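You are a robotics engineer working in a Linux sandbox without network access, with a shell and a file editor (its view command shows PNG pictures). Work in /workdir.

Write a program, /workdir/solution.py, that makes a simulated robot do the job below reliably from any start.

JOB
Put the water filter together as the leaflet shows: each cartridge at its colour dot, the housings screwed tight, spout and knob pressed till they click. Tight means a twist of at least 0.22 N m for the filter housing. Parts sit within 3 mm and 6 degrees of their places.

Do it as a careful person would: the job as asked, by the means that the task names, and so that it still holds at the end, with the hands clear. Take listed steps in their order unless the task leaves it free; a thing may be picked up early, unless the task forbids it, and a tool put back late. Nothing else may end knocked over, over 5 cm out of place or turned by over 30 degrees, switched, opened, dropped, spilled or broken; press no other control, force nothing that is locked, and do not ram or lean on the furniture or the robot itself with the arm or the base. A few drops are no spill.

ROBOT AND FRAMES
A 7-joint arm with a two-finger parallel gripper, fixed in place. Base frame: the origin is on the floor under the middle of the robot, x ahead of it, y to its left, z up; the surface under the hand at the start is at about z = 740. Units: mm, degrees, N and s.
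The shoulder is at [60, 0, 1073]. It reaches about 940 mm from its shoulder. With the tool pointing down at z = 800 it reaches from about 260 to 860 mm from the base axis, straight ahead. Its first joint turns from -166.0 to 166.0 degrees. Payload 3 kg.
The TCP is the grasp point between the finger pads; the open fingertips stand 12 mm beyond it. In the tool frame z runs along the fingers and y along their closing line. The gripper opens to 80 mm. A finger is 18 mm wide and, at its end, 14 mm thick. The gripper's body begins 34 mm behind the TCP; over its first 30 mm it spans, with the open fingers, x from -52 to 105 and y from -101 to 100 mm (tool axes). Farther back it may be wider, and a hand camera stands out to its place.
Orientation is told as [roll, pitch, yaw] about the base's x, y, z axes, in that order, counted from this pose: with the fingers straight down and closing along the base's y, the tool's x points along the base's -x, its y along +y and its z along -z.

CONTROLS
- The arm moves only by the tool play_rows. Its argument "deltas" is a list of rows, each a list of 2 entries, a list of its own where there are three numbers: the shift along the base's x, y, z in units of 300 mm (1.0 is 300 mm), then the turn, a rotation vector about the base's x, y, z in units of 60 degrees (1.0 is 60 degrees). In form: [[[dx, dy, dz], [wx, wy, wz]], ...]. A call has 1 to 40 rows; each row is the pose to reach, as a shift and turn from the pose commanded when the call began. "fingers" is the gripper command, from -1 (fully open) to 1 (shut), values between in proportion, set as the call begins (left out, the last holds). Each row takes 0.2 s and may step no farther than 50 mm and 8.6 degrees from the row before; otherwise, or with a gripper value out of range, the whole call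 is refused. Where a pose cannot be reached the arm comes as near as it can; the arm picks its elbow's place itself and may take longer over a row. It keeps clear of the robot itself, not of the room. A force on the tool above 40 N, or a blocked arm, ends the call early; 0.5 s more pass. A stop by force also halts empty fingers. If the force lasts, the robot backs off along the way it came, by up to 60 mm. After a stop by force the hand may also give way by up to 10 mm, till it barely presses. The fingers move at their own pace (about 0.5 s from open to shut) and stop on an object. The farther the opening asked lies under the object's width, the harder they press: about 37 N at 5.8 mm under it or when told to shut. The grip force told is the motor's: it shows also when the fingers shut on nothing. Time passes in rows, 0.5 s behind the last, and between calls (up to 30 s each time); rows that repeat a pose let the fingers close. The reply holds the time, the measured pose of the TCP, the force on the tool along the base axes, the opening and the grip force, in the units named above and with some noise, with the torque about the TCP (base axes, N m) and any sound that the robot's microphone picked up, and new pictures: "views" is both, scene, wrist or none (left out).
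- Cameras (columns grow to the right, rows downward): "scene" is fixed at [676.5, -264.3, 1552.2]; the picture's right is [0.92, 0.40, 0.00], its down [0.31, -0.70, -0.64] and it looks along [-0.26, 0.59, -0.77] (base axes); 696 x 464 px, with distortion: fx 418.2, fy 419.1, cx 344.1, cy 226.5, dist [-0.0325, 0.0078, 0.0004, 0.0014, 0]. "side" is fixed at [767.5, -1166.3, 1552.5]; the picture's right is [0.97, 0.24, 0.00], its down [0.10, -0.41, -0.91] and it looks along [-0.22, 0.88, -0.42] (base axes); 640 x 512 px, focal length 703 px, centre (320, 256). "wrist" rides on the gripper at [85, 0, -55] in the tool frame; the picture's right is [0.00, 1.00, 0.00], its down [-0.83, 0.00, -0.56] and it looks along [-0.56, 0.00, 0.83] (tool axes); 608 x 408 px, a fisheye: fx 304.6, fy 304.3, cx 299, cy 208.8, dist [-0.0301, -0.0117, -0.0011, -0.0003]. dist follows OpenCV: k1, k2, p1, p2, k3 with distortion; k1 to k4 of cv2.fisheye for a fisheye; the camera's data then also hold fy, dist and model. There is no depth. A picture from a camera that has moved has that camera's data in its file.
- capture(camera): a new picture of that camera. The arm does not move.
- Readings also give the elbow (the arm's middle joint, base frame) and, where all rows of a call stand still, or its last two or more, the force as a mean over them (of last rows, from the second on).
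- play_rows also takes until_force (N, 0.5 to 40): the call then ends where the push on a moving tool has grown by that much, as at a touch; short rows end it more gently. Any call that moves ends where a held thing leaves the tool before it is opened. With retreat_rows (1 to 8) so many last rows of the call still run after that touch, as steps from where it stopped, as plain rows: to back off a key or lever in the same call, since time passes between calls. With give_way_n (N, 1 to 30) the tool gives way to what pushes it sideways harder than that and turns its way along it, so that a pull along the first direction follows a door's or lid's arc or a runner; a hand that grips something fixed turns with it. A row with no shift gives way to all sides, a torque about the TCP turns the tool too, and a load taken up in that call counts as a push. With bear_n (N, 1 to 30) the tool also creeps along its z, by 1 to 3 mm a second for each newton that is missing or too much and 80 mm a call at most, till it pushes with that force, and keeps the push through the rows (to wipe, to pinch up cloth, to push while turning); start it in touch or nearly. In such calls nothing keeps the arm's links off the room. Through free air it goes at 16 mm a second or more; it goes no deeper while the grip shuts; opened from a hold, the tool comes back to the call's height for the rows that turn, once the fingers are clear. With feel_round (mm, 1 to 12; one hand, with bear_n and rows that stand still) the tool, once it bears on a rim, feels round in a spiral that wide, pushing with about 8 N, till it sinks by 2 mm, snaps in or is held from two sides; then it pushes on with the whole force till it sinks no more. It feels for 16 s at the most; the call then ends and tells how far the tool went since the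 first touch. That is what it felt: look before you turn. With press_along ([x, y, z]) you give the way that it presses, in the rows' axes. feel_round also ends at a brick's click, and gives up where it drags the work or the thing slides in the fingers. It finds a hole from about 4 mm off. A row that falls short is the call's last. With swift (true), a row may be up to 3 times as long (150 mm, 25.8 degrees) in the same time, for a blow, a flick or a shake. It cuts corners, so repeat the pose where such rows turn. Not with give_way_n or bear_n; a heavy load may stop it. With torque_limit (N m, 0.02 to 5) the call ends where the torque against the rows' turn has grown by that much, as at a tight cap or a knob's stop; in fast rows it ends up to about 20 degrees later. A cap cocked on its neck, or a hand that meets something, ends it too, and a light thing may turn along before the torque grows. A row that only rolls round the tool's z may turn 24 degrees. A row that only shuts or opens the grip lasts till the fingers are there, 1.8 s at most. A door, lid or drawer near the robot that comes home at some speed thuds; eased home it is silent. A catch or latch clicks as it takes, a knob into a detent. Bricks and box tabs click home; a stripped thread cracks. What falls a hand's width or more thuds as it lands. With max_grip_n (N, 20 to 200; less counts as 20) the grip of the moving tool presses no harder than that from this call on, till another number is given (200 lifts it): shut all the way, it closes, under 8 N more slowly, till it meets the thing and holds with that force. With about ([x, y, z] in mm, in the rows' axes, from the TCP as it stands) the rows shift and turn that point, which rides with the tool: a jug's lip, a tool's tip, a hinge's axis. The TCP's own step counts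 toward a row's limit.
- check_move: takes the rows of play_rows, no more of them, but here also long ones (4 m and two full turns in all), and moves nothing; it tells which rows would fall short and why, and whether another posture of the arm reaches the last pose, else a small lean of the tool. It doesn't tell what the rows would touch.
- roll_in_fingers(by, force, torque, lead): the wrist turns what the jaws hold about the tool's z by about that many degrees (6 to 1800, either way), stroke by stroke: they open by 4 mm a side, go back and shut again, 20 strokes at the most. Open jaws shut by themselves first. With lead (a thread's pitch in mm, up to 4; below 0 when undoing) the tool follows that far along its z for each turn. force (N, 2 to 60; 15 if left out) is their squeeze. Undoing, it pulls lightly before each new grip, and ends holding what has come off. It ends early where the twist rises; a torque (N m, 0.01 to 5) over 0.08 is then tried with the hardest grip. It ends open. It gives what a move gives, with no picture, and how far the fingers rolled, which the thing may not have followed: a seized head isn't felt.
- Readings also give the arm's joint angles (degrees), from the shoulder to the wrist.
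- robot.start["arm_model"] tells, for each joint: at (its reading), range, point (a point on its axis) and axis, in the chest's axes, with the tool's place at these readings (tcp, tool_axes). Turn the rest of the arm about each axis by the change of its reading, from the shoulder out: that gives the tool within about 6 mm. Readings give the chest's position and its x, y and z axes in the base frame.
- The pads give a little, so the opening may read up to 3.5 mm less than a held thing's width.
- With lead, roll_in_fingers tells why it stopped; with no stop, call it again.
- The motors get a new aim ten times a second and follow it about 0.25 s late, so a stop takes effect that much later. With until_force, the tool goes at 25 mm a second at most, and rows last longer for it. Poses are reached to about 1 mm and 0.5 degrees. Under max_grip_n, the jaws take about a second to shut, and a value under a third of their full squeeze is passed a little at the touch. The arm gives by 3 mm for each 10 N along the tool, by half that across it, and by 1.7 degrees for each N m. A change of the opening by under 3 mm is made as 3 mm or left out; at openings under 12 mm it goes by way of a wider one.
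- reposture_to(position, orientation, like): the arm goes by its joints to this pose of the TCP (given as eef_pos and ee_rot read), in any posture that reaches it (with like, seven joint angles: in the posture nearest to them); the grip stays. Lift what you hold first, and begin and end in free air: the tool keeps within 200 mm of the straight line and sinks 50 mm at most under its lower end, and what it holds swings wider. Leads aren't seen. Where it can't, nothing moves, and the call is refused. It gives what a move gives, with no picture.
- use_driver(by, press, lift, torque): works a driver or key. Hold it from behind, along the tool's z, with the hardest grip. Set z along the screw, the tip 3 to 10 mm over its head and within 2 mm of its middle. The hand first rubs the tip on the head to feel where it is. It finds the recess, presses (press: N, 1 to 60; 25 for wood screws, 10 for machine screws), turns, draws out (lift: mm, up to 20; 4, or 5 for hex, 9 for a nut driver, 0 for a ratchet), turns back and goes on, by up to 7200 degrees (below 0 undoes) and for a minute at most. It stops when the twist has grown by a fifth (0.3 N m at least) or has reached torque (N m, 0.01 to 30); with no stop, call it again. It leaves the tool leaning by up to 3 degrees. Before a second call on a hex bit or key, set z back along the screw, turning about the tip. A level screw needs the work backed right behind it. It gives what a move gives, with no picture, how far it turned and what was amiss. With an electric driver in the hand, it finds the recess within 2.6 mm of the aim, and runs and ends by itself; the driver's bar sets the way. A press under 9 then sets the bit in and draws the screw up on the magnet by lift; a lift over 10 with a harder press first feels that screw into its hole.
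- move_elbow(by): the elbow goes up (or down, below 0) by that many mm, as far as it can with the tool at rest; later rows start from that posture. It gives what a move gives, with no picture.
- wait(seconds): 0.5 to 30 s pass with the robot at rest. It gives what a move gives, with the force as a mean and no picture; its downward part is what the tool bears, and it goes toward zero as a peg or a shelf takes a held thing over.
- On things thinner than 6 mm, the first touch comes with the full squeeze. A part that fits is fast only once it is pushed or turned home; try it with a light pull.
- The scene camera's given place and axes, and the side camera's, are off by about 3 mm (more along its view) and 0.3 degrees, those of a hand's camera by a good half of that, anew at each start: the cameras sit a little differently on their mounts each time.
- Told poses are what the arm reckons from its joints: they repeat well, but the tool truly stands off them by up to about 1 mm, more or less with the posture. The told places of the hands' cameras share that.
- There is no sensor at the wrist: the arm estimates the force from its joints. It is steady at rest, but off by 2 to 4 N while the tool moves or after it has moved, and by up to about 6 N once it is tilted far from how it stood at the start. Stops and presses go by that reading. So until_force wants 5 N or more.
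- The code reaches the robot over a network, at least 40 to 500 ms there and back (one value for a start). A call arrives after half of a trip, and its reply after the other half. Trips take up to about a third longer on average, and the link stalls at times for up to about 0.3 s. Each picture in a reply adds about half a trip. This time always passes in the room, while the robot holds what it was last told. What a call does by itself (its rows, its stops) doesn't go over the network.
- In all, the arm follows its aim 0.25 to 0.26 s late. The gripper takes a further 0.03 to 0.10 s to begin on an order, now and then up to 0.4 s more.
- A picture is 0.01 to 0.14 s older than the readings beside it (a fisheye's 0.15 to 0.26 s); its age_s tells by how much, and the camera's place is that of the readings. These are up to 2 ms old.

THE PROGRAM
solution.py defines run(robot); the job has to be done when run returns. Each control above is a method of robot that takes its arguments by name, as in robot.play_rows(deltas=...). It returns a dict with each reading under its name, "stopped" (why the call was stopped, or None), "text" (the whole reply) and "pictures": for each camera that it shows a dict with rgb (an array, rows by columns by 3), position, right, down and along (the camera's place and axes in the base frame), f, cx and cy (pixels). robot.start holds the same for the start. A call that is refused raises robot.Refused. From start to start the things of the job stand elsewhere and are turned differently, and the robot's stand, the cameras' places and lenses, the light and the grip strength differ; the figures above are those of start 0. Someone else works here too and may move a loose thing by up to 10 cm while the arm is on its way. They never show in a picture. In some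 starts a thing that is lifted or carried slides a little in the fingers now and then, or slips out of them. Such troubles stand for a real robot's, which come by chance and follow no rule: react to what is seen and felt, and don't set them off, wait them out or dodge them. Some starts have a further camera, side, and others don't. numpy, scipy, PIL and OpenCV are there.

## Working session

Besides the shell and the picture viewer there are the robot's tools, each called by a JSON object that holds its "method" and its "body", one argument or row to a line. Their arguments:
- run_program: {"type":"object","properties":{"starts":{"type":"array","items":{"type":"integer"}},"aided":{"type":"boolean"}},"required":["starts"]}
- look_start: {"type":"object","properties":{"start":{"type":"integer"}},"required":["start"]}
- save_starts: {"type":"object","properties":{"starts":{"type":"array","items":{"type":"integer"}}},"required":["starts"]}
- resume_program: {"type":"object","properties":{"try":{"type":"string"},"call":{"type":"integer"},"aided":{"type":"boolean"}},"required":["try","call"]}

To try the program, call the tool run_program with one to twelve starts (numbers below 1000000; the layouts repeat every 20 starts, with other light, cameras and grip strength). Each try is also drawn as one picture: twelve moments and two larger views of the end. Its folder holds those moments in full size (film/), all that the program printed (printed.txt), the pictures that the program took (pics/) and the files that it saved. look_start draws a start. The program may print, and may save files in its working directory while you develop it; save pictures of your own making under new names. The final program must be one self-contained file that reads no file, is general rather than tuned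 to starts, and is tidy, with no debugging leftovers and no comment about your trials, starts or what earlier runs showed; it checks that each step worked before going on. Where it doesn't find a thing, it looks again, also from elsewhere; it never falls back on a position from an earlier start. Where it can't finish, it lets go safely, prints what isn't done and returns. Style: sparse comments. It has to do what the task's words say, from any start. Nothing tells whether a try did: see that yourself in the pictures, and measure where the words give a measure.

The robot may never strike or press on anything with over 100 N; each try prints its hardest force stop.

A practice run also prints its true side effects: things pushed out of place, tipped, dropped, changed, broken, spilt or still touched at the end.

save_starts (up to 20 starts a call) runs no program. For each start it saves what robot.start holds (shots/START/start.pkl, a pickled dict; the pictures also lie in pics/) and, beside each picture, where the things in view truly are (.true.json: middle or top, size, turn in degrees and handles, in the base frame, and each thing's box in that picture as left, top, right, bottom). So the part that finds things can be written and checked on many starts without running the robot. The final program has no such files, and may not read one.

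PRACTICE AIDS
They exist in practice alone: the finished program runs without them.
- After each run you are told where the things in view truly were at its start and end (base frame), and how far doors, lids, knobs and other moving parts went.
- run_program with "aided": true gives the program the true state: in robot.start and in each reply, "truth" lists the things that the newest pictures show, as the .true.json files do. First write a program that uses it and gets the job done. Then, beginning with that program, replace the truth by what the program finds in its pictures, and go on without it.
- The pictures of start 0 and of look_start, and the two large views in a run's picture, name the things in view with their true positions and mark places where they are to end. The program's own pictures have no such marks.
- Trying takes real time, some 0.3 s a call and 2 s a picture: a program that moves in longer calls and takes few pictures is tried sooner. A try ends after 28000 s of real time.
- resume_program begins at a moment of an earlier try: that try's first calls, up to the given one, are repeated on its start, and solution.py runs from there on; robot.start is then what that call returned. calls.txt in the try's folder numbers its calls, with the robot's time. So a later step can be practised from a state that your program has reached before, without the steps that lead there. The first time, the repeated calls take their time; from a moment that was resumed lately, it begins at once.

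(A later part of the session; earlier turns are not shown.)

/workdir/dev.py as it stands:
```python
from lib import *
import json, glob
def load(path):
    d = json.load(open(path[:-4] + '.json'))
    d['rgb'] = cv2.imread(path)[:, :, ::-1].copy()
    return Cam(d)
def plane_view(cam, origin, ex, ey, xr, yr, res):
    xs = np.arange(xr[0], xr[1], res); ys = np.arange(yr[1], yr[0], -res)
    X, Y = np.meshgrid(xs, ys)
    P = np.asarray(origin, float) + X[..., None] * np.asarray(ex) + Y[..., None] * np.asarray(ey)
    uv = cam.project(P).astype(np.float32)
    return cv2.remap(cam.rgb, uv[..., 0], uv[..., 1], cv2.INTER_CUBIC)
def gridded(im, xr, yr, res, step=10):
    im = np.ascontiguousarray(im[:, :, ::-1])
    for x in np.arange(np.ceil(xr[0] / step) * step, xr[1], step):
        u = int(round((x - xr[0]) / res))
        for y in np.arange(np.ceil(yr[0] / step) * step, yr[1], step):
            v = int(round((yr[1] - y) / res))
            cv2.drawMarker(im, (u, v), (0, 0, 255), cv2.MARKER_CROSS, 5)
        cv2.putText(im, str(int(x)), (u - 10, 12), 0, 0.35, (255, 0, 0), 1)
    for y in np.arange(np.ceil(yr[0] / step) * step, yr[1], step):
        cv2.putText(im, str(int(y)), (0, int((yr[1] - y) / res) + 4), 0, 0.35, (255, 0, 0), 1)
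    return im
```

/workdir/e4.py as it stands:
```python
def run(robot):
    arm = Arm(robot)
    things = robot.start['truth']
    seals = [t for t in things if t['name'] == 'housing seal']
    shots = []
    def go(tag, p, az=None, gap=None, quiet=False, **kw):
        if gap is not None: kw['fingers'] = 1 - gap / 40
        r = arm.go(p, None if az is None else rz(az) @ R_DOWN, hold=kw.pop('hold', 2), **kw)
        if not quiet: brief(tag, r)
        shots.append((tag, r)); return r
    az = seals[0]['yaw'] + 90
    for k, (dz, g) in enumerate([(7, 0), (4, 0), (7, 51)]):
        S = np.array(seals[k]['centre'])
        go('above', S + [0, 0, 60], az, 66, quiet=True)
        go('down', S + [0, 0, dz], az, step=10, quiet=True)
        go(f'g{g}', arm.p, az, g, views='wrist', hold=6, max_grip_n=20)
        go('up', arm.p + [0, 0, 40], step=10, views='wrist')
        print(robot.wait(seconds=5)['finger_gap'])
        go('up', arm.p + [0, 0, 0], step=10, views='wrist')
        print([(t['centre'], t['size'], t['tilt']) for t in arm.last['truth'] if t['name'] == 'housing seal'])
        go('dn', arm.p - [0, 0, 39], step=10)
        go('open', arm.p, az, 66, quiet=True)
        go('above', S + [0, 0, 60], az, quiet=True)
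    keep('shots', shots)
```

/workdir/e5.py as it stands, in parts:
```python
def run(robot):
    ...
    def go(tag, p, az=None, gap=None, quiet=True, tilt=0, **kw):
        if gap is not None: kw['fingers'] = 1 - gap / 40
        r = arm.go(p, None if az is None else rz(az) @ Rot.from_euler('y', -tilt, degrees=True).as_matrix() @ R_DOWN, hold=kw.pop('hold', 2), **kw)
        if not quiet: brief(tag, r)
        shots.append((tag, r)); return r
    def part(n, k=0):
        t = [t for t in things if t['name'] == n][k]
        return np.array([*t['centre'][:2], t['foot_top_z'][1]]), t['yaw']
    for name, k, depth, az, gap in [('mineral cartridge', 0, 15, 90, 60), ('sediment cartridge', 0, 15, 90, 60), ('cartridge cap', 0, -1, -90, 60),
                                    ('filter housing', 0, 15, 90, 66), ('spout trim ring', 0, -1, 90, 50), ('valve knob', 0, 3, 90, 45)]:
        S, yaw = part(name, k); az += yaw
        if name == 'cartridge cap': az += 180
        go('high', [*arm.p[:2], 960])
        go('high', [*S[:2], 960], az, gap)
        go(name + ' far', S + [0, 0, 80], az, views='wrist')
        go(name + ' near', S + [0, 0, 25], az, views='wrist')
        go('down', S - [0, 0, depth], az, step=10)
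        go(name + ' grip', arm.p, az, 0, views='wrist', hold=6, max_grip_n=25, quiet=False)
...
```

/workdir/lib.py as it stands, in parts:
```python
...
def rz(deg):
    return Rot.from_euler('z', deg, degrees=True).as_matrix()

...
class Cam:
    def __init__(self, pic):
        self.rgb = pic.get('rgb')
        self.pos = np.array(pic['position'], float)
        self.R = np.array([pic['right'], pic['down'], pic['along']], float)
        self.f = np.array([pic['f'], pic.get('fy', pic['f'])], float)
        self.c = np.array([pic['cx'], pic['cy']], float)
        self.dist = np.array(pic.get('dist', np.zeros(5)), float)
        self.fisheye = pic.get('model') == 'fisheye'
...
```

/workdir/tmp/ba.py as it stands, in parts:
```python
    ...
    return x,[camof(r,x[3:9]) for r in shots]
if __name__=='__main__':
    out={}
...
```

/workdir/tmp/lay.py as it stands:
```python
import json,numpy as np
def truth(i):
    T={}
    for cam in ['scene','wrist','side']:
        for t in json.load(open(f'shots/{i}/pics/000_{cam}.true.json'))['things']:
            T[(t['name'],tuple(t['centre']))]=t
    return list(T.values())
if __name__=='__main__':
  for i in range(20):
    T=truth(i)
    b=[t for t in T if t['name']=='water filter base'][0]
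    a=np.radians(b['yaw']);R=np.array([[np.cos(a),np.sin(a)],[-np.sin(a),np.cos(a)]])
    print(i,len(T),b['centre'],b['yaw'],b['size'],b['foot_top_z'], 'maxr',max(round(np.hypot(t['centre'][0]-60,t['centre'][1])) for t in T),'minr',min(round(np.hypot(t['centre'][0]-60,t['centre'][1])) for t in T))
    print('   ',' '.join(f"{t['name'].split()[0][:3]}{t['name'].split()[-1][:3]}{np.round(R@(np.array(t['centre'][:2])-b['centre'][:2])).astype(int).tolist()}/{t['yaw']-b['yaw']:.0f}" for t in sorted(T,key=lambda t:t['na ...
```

View /workdir/tmp/a.jpg

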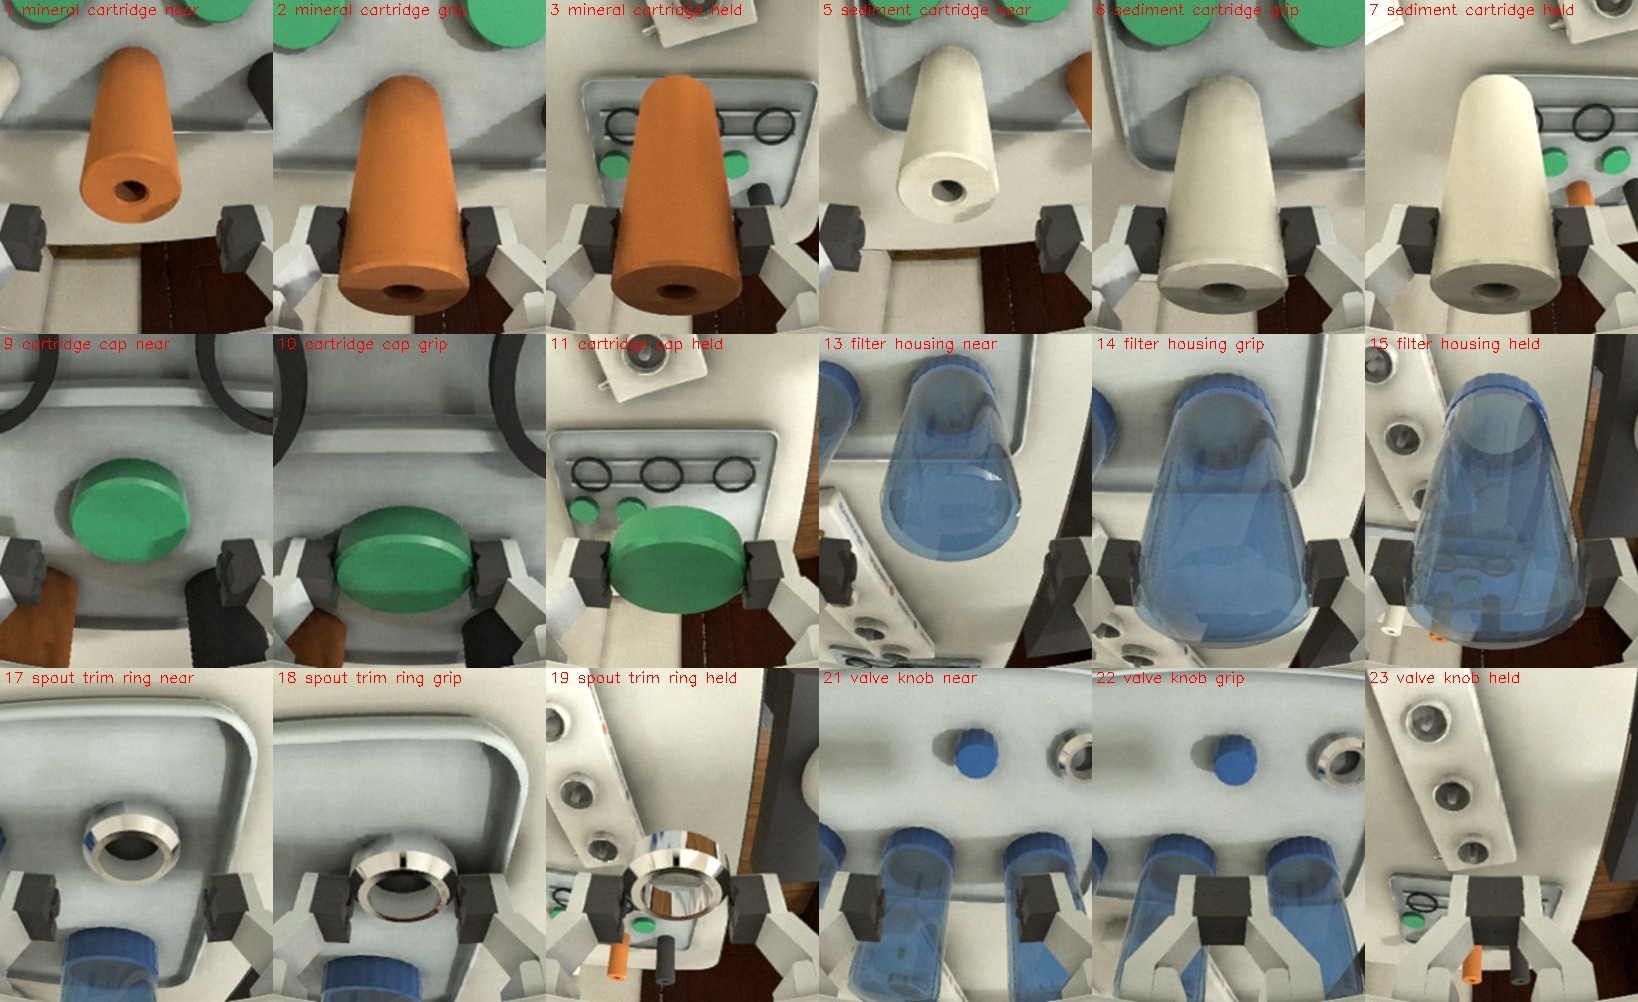

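```bash
cd /workdir; cat > tmp/leaf.py <<'E'
import sys; sys.path.insert(0,'/workdir'); sys.path.insert(0,'/workdir/tmp')
from dev import *
from lay import truth
from scipy.optimize import minimize
def hp(im):
    g=np.log(im.astype(np.float32).mean(2)+5); return cv2.GaussianBlur(g,(0,0),1.0)-cv2.GaussianBlur(g,(0,0),4)
def view(c,o,az,lean):
    ex=rz(az)[:,0]; ey=rz(az)[:,1]*np.sin(np.radians(lean))+np.array([0,0,np.cos(np.radians(lean))])
    return plane_view(c,[o[0],o[1],742],ex,ey,(-190,190),(10,290),2.5)
c0=load('shots/0/pics/000_scene.png')
T=hp(view(c0,(653.9,356.5),-43.5,26.1))
out={}
for i in range(20):
    c=load(f'shots/{i}/pics/000_scene.png')
    b=[t for t in truth(i) if t['name']=='water filter base'][0]
    B=np.array(b['centre'])+rz(b['yaw'])@[0,-8,0]
    az0=-45 if b['yaw']>-60 else -90
    best=(-1,)
    for az in np.arange(az0-16,az0+17,2.):
      for d in range(60,260,12):
        o=B+rz(az)@[100,d,0]
        ex=rz(az)[:,0]; ey=rz(az)[:,1]*np.sin(np.radians(26.1))+np.array([0,0,np.cos(np.radians(26.1))])
        V=hp(plane_view(c,[o[0],o[1],742],ex,ey,(-390,390),(5,295),2.5))
        m=cv2.matchTemplate(V,T,cv2.TM_CCOEFF_NORMED);_,v,_,l=cv2.minMaxLoc(m)
        if v>best[0]: best=(v,*(o+ex*(l[0]*2.5-200))[:2],az)
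    f=lambda x:-np.corrcoef(hp(view(c,x[:2],x[2],26.1)).ravel(),T.ravel())[0,1]
    x0=np.array(best[1:])
    r=minimize(f,x0,method='Nelder-Mead',options=dict(initial_simplex=[x0,x0+[4,0,0],x0+[0,4,0],x0+[0,0,1]]))
    o=np.array([*r.x[:2],0]);rel=rz(b['yaw']).T@(o-B);da=r.x[2]-b['yaw']
    yat=lambda x:rel[1]+(x-rel[0])*np.tan(np.radians(da))
    print(i,round(-r.fun,2),r.x.round(0),'rel',rel[:2].round(),round(da),'y at x=-125,55,135:',round(yat(-125)),round(yat(55)),round(yat(135)))
    out[i]=r.x
pickle.dump(out,open('tmp/leaf.pkl','wb'))
E
time python3 tmp/leaf.py
python3 -c "
from dev import *
ims=[]
for i,cam in [(11,'scene'),(12,'scene'),(3,'side'),(9,'side')]:
    s=pickle.load(open(f'shots/{i}/start.pkl','rb'));c=Cam(s['pictures'][cam])
    ims.append(gridded(plane_view(c,s['eef_pos'],[-1,0,0],[0,0,1],(-130,130),(-20,260),.7),(-130,130),(-20,260),.7,20))
cv2.imwrite('tmp/a.jpg',np.hstack(ims))
"
```

```text
0 1.0 [654. 356. -43.] rel [133.  95.] -2 y at x=-125,55,135: 106 98 95
1 0.9 [ 681. -217.  -80.] rel [ 71. 222.] 13 y at x=-125,55,135: 175 218 237
2 0.88 [651. 359. -36.] rel [137. 212.] 6 y at x=-125,55,135: 184 203 212
3 0.9 [677. 395. -44.] rel [112. 186.] 2 y at x=-125,55,135: 179 185 187
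4 0.81 [556. 524. -50.] rel [ -4. 176.] -7 y at x=-125,55,135: 191 169 159
5 0.94 [603. 496. -43.] rel [ 52. 192.] 0 y at x=-125,55,135: 193 192 191
6 0.47 [621. -84. -87.] rel [  4. 172.] 2 y at x=-125,55,135: 167 175 178
7 0.85 [536. 465. -48.] rel [  8. 173.] 0 y at x=-125,55,135: 173 173 173
8 0.46 [661. 460. -33.] rel [  8. 206.] 12 y at x=-125,55,135: 179 216 232
9 0.89 [624. 498. -42.] rel [ 63. 190.] 1 y at x=-125,55,135: 186 190 191
10 0.46 [674. 457. -39.] rel [149. 172.] -3 y at x=-125,55,135: 185 176 173
11 0.83 [742. 447. -40.] rel [ 86. 234.] 2 y at x=-125,55,135: 227 233 235
12 0.86 [652. 334. -39.] rel [ 70. 184.] -2 y at x=-125,55,135: 191 185 182
13 0.9 [ 669. -152.  -79.] rel [-18. 168.] 23 y at x=-125,55,135: 121 199 234
14 0.89 [596. 592. -48.] rel [ -5. 192.] -11 y at x=-125,55,135: 216 181 165
15 0.9 [585. 473. -44.] rel [  6. 254.] -1 y at x=-125,55,135: 257 253 251
16 0.42 [612. 486. -42.] rel [ 63. 194.] 1 y at x=-125,55,135: 191 194 195
17 0.92 [ 619. -107.  -85.] rel [115. 184.] -7 y at x=-125,55,135: 214 192 182
18 0.21 [ 650. -212.  -82.] rel [ 84. 141.] 6 y at x=-125,55,135: 120 138 146
19 0.83 [ 622. -208.  -89.] rel [ 29. 192.] 0 y at x=-125,55,135: 193 192 192
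real	0m30.849s
user	0m27.034s
sys	0m3.948s
```

View /workdir/tmp/a.jpg

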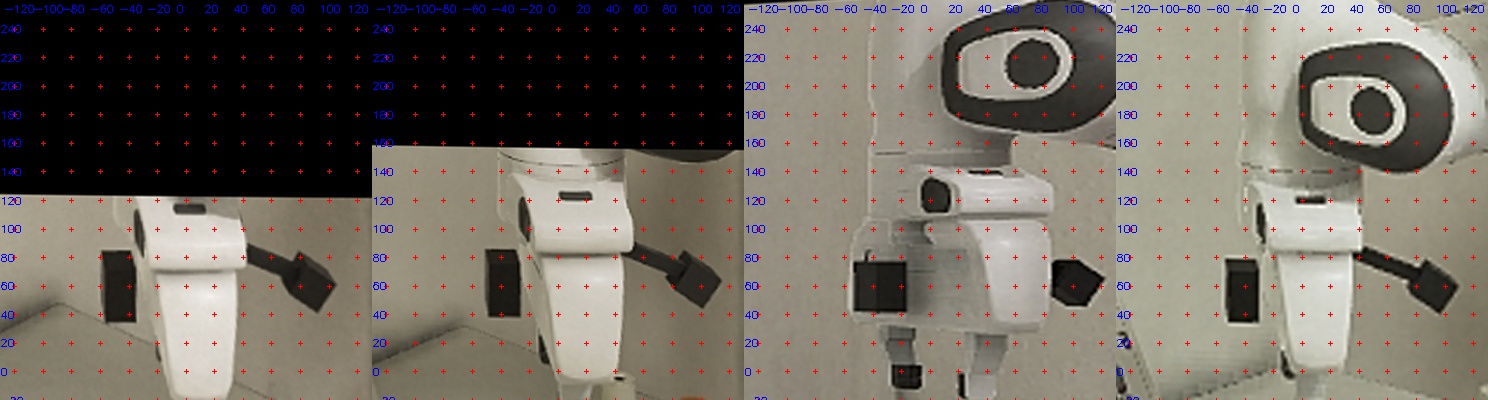

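```bash
mkdir -p /workdir/src; cd /workdir; cat > src/a_geom.py <<'E'
"""Puts the water filter together in the order of its leaflet."""
from itertools import permutations

import cv2
import numpy as np
from scipy.ndimage import gaussian_filter1d
from scipy.spatial import ConvexHull
from scipy.spatial.transform import Rotation

TABLE = 740.0
TRAY = 4.0
SLAB = 30.0
RIM = 44.0
NECKS = (-125.0, -35.0, 55.0)
BOSS = (135.0, 20.0, 52.0)
STEM = (143.0, -26.0, 42.0)
UP = np.array([0.0, 0.0, 1.0])


# ---------------------------------------------------------------- geometry

def pose(p=(0, 0, 0), turn=(0, 0, 0)):
    T = np.eye(4)
    T[:3, :3] = Rotation.from_rotvec(turn, degrees=True).as_matrix()
    T[:3, 3] = p
    return T


def flat(x, y, z, yaw=0.0):
    return pose((x, y, z), (0, 0, yaw))


def tool_pose(p, yaw, lean=0.0):
    """Fingers down; at yaw 0 the camera looks along +x, and a lean tips the hand toward the camera."""
    return flat(*p, yaw) @ pose(turn=(0, 180 - lean, 0))


def shifted(T, d):
    return pose(d) @ T


def apply(T, pts):
    return np.asarray(pts, float) @ T[:3, :3].T + T[:3, 3]


inv = np.linalg.inv


def unit(v):
    return v / (np.linalg.norm(v, axis=-1, keepdims=True) + 1e-12)


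def wrap(deg):
    return (deg + 180) % 360 - 180


def heading(v):
    return np.degrees(np.arctan2(v[1], v[0]))


def angle(u, v):
    return np.degrees(np.arccos(np.clip(unit(u) @ unit(v), -1, 1)))


def circle(r, z, n=48):
    a = np.arange(n) * 2 * np.pi / n
    return np.c_[r * np.cos(a), r * np.sin(a), np.full(n, float(z))]


class Convex:
    def __init__(self, verts):
        self.verts = np.asarray(verts, float)
        self.planes = np.unique(ConvexHull(self.verts).equations.round(5), axis=0)
        self.mid = self.verts.mean(0)
        self.radius = np.linalg.norm(self.verts - self.mid, axis=1).max()

    def hides(self, eye, pts, grow=0.0):
        """Which lines from the eye to the points pass through this solid."""
        d = pts - eye
        out = np.zeros(len(pts), bool)
        near = np.linalg.norm(np.cross(unit(d), self.mid - eye), axis=1) < self.radius + grow
        if near.any():
            rate = d[near] @ self.planes[:, :3].T
            rate[np.abs(rate) < 1e-9] = 1e-9
            t = (grow - self.planes[:, 3] - self.planes[:, :3] @ eye) / rate
            enter = np.where(rate < 0, t, 0).max(1)
            out[near] = enter < np.where(rate > 0, t, 1).min(1).clip(max=1)
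        return out

    def outline(self, eye, spacing):
        """Points of the silhouette, with tangents and outward directions."""
        along = unit(self.mid - eye)
        u = unit(np.cross(along, (0.3, 0.5, 0.81)))
        d = self.verts - eye
        image = np.c_[d @ u, d @ np.cross(along, u)] / (d @ along)[:, None]
        loop = self.verts[cv2.convexHull((1e3 * image).astype(np.float32), returnPoints=False)[:, 0]]
        loop = np.vstack([loop, loop[:1]])
        s = np.r_[0, np.cumsum(np.linalg.norm(np.diff(loop, axis=0), axis=1))]
        at = np.arange(0, s[-1], spacing)
        pts, ahead, behind = (np.stack([np.interp((at + k) % s[-1], s, c) for c in loop.T], 1) for k in (0, 0.7, -0.7))
        return pts, unit(ahead - behind), unit(pts - self.mid)


def lathe(profile, at=(0, 0, 0)):
    return Convex(np.vstack([circle(r, z) for r, z in profile]) + at)


def box(xs, ys, zs):
    return Convex([(x, y, z) for x in xs for y in ys for z in zs])


class Shape:
    """Convex solids, each with the colour cue that shows its outline, and round holes (centre, radius, depth)."""

    def __init__(self, solids, holes=(), hole_cue='light', hollow=False):
        self.solids, self.holes, self.hole_cue, self.hollow = solids, holes, hole_cue, hollow
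        self.verts = np.vstack([s.verts for s, _ in solids])
        self.height = self.verts[:, 2].max()

    def hides(self, eye, pts, grow=0.0, skip=None):
        out = np.zeros(len(pts), bool)
        for solid, _ in self.solids:
            if solid is not skip:
                out |= solid.hides(eye, pts, grow)
        return out

    def contour(self, eye, spacing):
        """Visible edges as (cue, points, tangents, directions in which the cue falls)."""
        parts = []
        for solid, cue in self.solids:
            if cue:
                pts, tangent, out = solid.outline(eye, spacing)
                keep = ~self.hides(eye, pts, 0.2, skip=solid)
                parts.append((cue, pts[keep], tangent[keep], out[keep]))
        for centre, r, depth in self.holes:
            radial = circle(1, 0, max(14, int(2 * np.pi * r / spacing)))
            pts = centre + r * radial
            if depth:
                pts[radial @ (eye - centre) < r, 2] -= depth
            if eye[2] > centre[2]:
                parts.append((self.hole_cue, pts, np.cross(UP, radial), -radial))
        return parts
E
cat > src/b_vision.py <<'E'


# ---------------------------------------------------------------- pictures

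CUES = {'light': (1 / 3, 1 / 3, 1 / 3), 'dark': (-1 / 3, -1 / 3, -1 / 3), 'orange': (0.7, 0, -0.7),
        'green': (-0.7, 1, -0.3), 'blue': (-1, 0, 1)}


class View:
    def __init__(self, pic, white=None):
        self.eye = np.array(pic['position'], float)
        self.axes = np.array([pic['right'], pic['down'], pic['along']], float)
        self.f = np.array([pic['f'], pic.get('fy', pic['f'])], float)
        self.c = np.array([pic['cx'], pic['cy']], float)
        self.dist = np.array(pic.get('dist', np.zeros(5)), float)
        self.fisheye = pic.get('model') == 'fisheye'
        rgb = np.asarray(pic['rgb'], np.float32)
        grey = rgb.mean(2)
        lo, hi = np.percentile(grey, (60, 90))
        self.white = np.median(rgb[(grey >= lo) & (grey <= hi)], axis=0)
        tint = self.white if white is None else white * self.white.mean() / white.mean()
        self.rgb = (rgb / tint).astype(np.float32)
        self.size = np.array(grey.shape[::-1])
        self.blockers = []
        self.gradients = {}

    def project(self, pts):
        q = (pts - self.eye) @ self.axes.T
        x, y, z, k = q[..., 0], q[..., 1], q[..., 2], self.dist
        if self.fisheye:
            r = np.hypot(x, y) + 1e-9
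            t = np.minimum(np.arctan2(r, z), 1.5)
            t2 = t * t
            s = t * (1 + t2 * (k[0] + t2 * (k[1] + t2 * (k[2] + t2 * k[3])))) / r
            u, v = x * s, y * s
        else:
            x, y = x / np.maximum(z, 1), y / np.maximum(z, 1)
            r2 = np.minimum(x * x + y * y, 2)
            s = 1 + r2 * (k[0] + r2 * (k[1] + r2 * k[4]))
            u = x * s + 2 * k[2] * x * y + k[3] * (r2 + 2 * x * x)
            v = y * s + k[2] * (r2 + 2 * y * y) + 2 * k[3] * x * y
        return np.stack([u, v], -1) * self.f + self.c

    def inside(self, px, margin=3):
        ok = ((px > margin) & (px < self.size - 1 - margin)).all(-1)
        return ok & (np.linalg.norm(px - self.c, axis=-1) < 0.49 * self.size[0] - margin) if self.fisheye else ok

    def visible(self, pts, others=()):
        ok = self.inside(self.project(pts))
        for shape, T in [*self.blockers, *others]:
            if not shape.hollow:
                back = inv(T)
                ok &= ~shape.hides(apply(back, self.eye), apply(back, pts + 2.5 * unit(self.eye - pts)), 0.5)
        return ok

    def sample(self, px, image=None):
        px = np.asarray(px, np.float32)
        grid = px.reshape(-1, px.shape[-2], 2)
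        out = cv2.remap(self.rgb if image is None else image, grid[..., 0], grid[..., 1], cv2.INTER_LINEAR)
        return out.reshape(*px.shape[:-1], -1)

    def scale(self, p):
        """Pixels to the millimetre at a point."""
        return self.f[0] / np.linalg.norm(p - self.eye)

    def normals(self, pts, tangent, out):
        px = self.project(pts)
        t = unit(self.project(pts + 0.1 * tangent) - px)
        n = np.stack([t[..., 1], -t[..., 0]], -1)
        return px, t, n * np.sign(((self.project(pts + 0.1 * out) - px) * n).sum(-1, keepdims=True))


def edges(view, shape, T, reach, others=()):
    """For each visible model point the best edge within reach (px): model point, edge pixel, normal, strength."""
    found = []
    steps = np.arange(-reach - 2.5, reach + 2.51, 0.5)
    spacing = np.clip(3 / view.scale(T[:3, 3]), 1.2, 5)
    for cue, local, tangent, out in shape.contour(apply(inv(T), view.eye), spacing):
        pts = apply(T, local)
        keep = view.visible(pts, others)
        if not keep.any():
            continue
        px, t, n = view.normals(pts[keep], tangent[keep] @ T[:3, :3].T, out[keep] @ T[:3, :3].T)
        line = px[:, None] + steps[:, None] * n[:, None]
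        colour = sum(view.sample(line + k * t[:, None]) for k in (-1, 0, 1)) / 3
        slope = -2 * gaussian_filter1d(colour, 1.3, axis=1, order=1)[:, 4:-4]
        g = np.linalg.norm(slope, axis=2) / 1.7 if cue == 'any' else slope @ np.array(CUES[cue])
        s = steps[4:-4]
        peak = (g[:, 1:-1] >= g[:, :-2]) & (g[:, 1:-1] > g[:, 2:])
        merit = np.where(peak, np.sqrt(g[:, 1:-1].clip(0)) * np.exp(-0.5 * (s[1:-1] / reach) ** 2), 0)
        i, r = merit.argmax(1) + 1, np.arange(len(px))
        a, b, c = g[r, i - 1], g[r, i], g[r, i + 1]
        offset = s[i] + np.clip(0.25 * (a - c) / np.minimum(a - 2 * b + c, -1e-9), -0.5, 0.5)
        found.append((local[keep], px + offset[:, None] * n, n, np.where(merit.max(1) > 0, b, 0)))
    if not found:
        return np.zeros((0, 3)), np.zeros((0, 2)), np.zeros((0, 2)), np.zeros(0)
    return [np.concatenate(column) for column in zip(*found)]


def edge_weight(strength):
    return np.clip((strength - 0.008) / 0.03, 0, 1)


def solve(misfit, x, sigma, weight, softness):
    """Robust Gauss-Newton steps on pixel misfits, with a prior of width sigma round zero."""
    free = np.flatnonzero(sigma)
    for _ in range(4):
        r = misfit(x)
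        J = np.stack([(misfit(x + 0.01 * np.eye(len(x))[k]) - r) / 0.01 for k in free], 1)
        w = weight / (1 + (r / softness) ** 2) / max(1.0, softness) ** 2
        prior = 1 / sigma[free] ** 2
        x = x.copy()
        x[free] -= np.linalg.solve(J.T @ (w[:, None] * J) + np.diag(prior), J.T @ (w * r) + prior * x[free])
    return x


def fit(views, shape, T0, sigma, pivot=(0, 0, 0), others=(), reaches=(5, 3, 2, 1.5)):
    """Refines a pose (sigma: shifts and turns in its own axes). Also gives the share of the outline that was seen."""
    before, after = T0 @ pose(pivot), inv(pose(pivot))
    x, sigma = np.zeros(6), np.array(sigma, float)

    def placed(x):
        return before @ pose(x[:3], x[3:]) @ after

    def misfit(x):
        T = placed(x)
        return np.concatenate([((v.project(apply(T, m[0])) - m[1]) * m[2]).sum(1) for v, m in zip(views, seen)])

    for reach in reaches:
        seen = [edges(v, shape, placed(x), reach, others) for v in views]
        weight = edge_weight(np.concatenate([m[3] for m in seen]))
        if len(weight) < 10:
            return T0, 0.0
        x = solve(misfit, x, sigma, weight, reach / 3)
    return placed(x), float(np.mean(weight * (np.abs(misfit(x)) < 1.0)))
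E
cat > tmp/prof.py <<'E'
import pickle,sys
exec(open('src/a_geom.py').read()+open('src/b_vision.py').read())
from scipy.optimize import least_squares
he=np.array([-1.47,1.83,0,-0.05,-0.02,-0.07])
def tool(r): return pose(r['eef_pos'],Rotation.from_euler('xyz',r['ee_rot'],degrees=True).as_rotvec(degrees=True))@pose(turn=(0,180,0))
def view(r):
    v=View(r['pictures']['wrist']);R=tool(r)[:3,:3]
    v.eye=v.eye+R@he[:3];v.axes=v.axes@(R@pose(turn=he[3:])[:3,:3]@R.T).T
    g=r['finger_gap']/2
    v.blockers=[(Shape([(box((-10,10),(s*(g-1),s*(g+16)),(-14,12)),None) for s in(1,-1)]+[(box((-12,12),(s*g,s*(g+30)),(-34,-12)),None) for s in(1,-1)]),tool(r))]
    return v
S=dict(pickle.load(open('runs/007_start17/shots.pkl','rb')))
def draw(v,shape,T,z=3):
    c=v.project(apply(T,shape.verts));lo=(c.min(0)-12).clip(0).astype(int);hi=(c.max(0)+12).astype(int)
    im=cv2.resize((v.rgb*170).clip(0,255).astype(np.uint8)[lo[1]:hi[1],lo[0]:hi[0],::-1],None,fx=z,fy=z,interpolation=cv2.INTER_CUBIC)
    m=edges(v,shape,T,1.5)
    for p,e,s in zip(v.project(apply(T,m[0])),m[1],m[3]):
        cv2.circle(im,tuple(((p-lo+.5)*z-.5).round().astype(int)),1,(0,0,255) if s>.02 else (255,0,255),-1)
    return im
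def tile(ims,W=1500):
    rows=[[]];w=0
    for i in ims:
        if w+i.shape[1]>W: rows.append([]);w=0
        rows[-1].append(i);w+=i.shape[1]
    out=[]
    for r in rows:
        h=max(i.shape[0] for i in r);x=np.hstack([cv2.copyMakeBorder(i,0,h-i.shape[0],0,0,0) for i in r]);out.append(cv2.copyMakeBorder(x,0,0,0,W-x.shape[1],0))
    return np.vstack(out)
if __name__=='__main__':
  ims=[]
  for name,xy,mk,g0 in [
   ('mineral cartridge',(410,379),lambda g:Shape([(lathe([(g[0]-1,0),(g[0],1),(g[0],g[1]-g[2]),(g[0]-g[2],g[1])]),'orange')],[((0,0,g[1]),g[3],0)]),[18.5,100,1.5,6]),
   ('cartridge cap',(358,325),lambda g:Shape([(lathe([(g[0],0),(g[0],g[1]-g[2]),(g[0]-g[2],g[1])]),'green')]),[21.5,12,1.5]),
   ('filter housing',(303,-292),lambda g:Shape([(lathe([(g[0],0),(g[0],14),(g[3],g[1]-g[2]),(g[3]-g[2],g[1])]),'blue')]),[27.5,123,3,27]),
   ('spout trim ring',(290,-385),lambda g:Shape([(lathe([(g[0],0),(g[0],g[1]-g[2]),(g[0]-g[4],g[1])]),'any')],[((0,0,g[1]),g[3],0)],'any'),[17.5,12,4,11.8,4]),
   ('valve knob',(355,-385),lambda g:Shape([(lathe([(g[0],0),(g[0],g[1]-g[2]),(g[0]-g[2],g[1])]),'blue')]),[12.5,19,1.5]),
   ]:
    vs=[view(S[name+k]) for k in ([' far',' near',' grip'] if 'knob' not in name else [' far'])]
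    if 'trim' in name: vs=vs[:2]
    g=np.array(g0,float);T=flat(*xy,744)
    T,s=fit(vs,mk(g),T,[3,3,1,0,0,0])
    from scipy.optimize import minimize
    def cost(x):
        sh=mk(x[2:]);TT=flat(x[0],x[1],744);c=0;n=0
        for v in vs:
            m=edges(v,sh,TT,2);r=((v.project(apply(TT,m[0]))-m[1])*m[2]).sum(1);w=edge_weight(m[3])
            c+=(w*np.log1p((r/.6)**2)+(1-w)*1.5).sum();n+=len(r)
        return c/n
    x0=np.r_[T[:2,3],g]
    r=minimize(cost,x0,method='Nelder-Mead',options=dict(initial_simplex=[x0]+list(x0+.5*np.eye(len(x0))),maxfev=350))
    print(name,T[:3,3].round(2),round(s,2),r.x.round(2),round(r.fun,2))
    ims+=[draw(v,mk(r.x[2:]),flat(*r.x[:2],744),2 if ('cartridge' in name and 'cap' not in name) or 'hous' in name else 3) for v in vs[-2:]]
  cv2.imwrite('tmp/a.jpg',tile(ims),[1,92])
E
time python3 tmp/prof.py
```

```text
mineral cartridge [409.67 379.59 744.25] 0.86 [409.68 379.67  18.52 100.19   1.48   6.82] 0.45
cartridge cap [357.7  324.45 745.42] 0.8 [357.87 325.35  21.71  12.72   1.46] 0.53
filter housing [ 302.15 -292.57  741.67] 0.42 [ 302.55 -291.28   28.68  122.97    1.75   26.78] 1.14
spout trim ring [ 289.6  -386.12  744.26] 0.5 [ 289.32 -385.73   18.02   11.88    4.22   11.53    3.78] 0.62
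valve knob [ 351.62 -387.81  743.31] 0.73 [ 351.6  -386.43   12.77   16.46    2.98] 0.4
real	0m5.334s
user	0m5.261s
sys	0m0.147s
```

View /workdir/tmp/a.jpg

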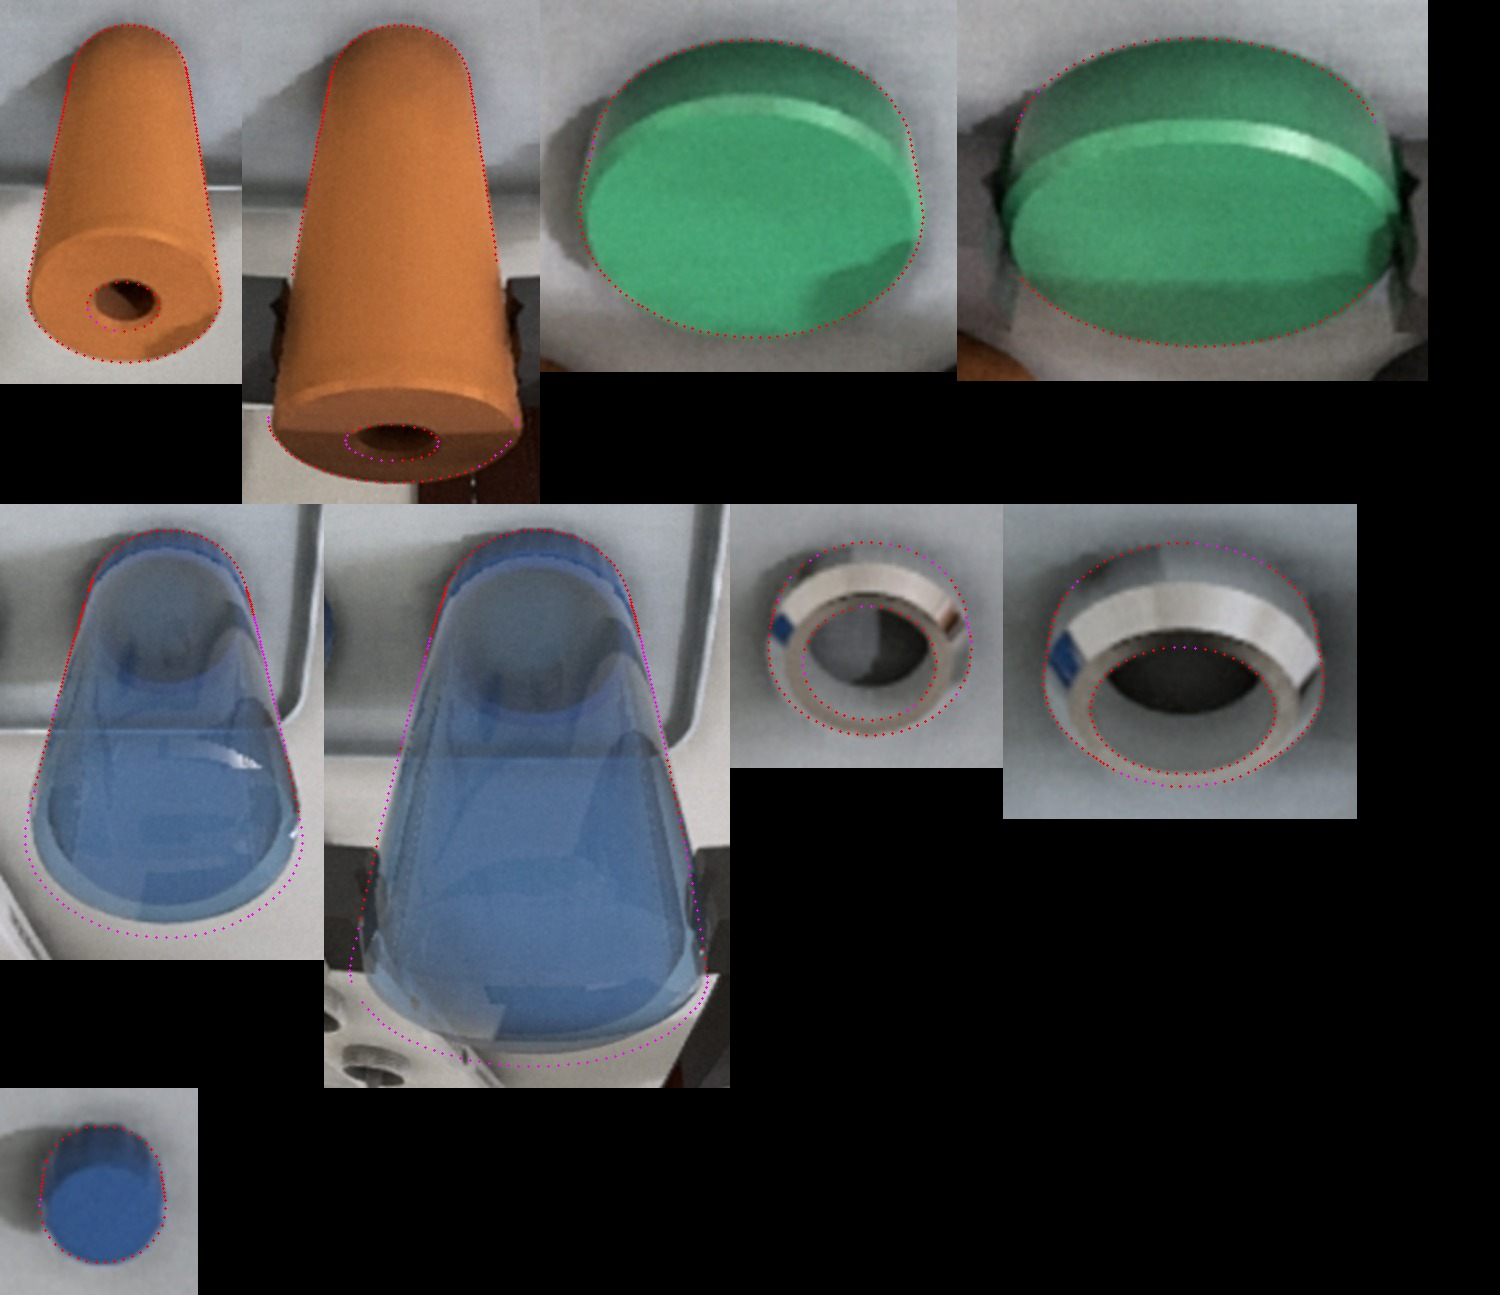

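```bash
cd /workdir; cat > tmp/prof2.py <<'E'
exec(open('tmp/prof.py').read().split("if __name__")[0])
sh=[r for t,r in pickle.load(open('runs/004_start17/shots.pkl','rb')) if t=='spout']
def plane(v,o,ex,xr,yr,res):
    xs=np.arange(xr[0],xr[1],res);ys=np.arange(yr[1],yr[0],-res);X,Y=np.meshgrid(xs,ys)
    im=(v.sample(v.project(np.array(o)+X[...,None]*ex+Y[...,None]*UP))*190).clip(0,255).astype(np.uint8)
    sys.path.insert(0,'.');import dev
    return dev.gridded(im,xr,yr,res,10)
ims=[plane(view(sh[5]),(499.5,-390,744),np.array([-1.,0,0]),(-25,25),(-10,90),.16),plane(view(sh[6]),(499.5,-390,744),np.array([-1.,0,0]),(-15,75),(80,180),.16)]
v=view(S['filter housing near']);v2=view(sh[4]);v3=view(sh[5])
from scipy.optimize import minimize
mk=lambda g:Shape([(lathe([(g[0],0),(g[0],15)]),'blue'),(lathe([(g[1],14),(g[2],g[3]-g[4]),(g[2]-g[5],g[3])]),'blue')])
vs=[view(S['filter housing'+k]) for k in (' far',' near',' grip')]
def cost(x):
    s=mk(x[2:]);TT=flat(x[0],x[1],744);c=0;n=0
    for v in vs:
        m=edges(v,s,TT,W);r=((v.project(apply(TT,m[0]))-m[1])*m[2]).sum(1);w=edge_weight(m[3])
        c+=(w*np.log1p((r/(W*.3))**2)+(1-w)*1.5).sum();n+=len(r)
    return c/n
x0=np.array([302.6,-292,28.5,26.5,26.5,123,5,4.])
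for W in (4,2):
    r=minimize(cost,x0,method='Nelder-Mead',options=dict(initial_simplex=[x0]+list(x0+.25*W*np.eye(len(x0))),maxfev=500));x0=r.x;print(x0.round(2),r.fun)
ims.append(plane(v3,(487,-292,744),np.array([-1.,0,0]),(-35,35),(-20,140),.25))
ims.append(draw(vs[1],mk(x0[2:]),flat(*x0[:2],744),3))
cv2.imwrite('tmp/a.jpg',tile(ims,1650),[1,92])
E
python3 tmp/prof2.py
```

```text
[ 302.72 -291.36   28.53   27.82   25.76  122.      4.05    5.23] 0.6793026136523516
[ 302.57 -291.29   28.71   28.34   25.45  122.1     3.72    5.51] 0.9232090623314255
```

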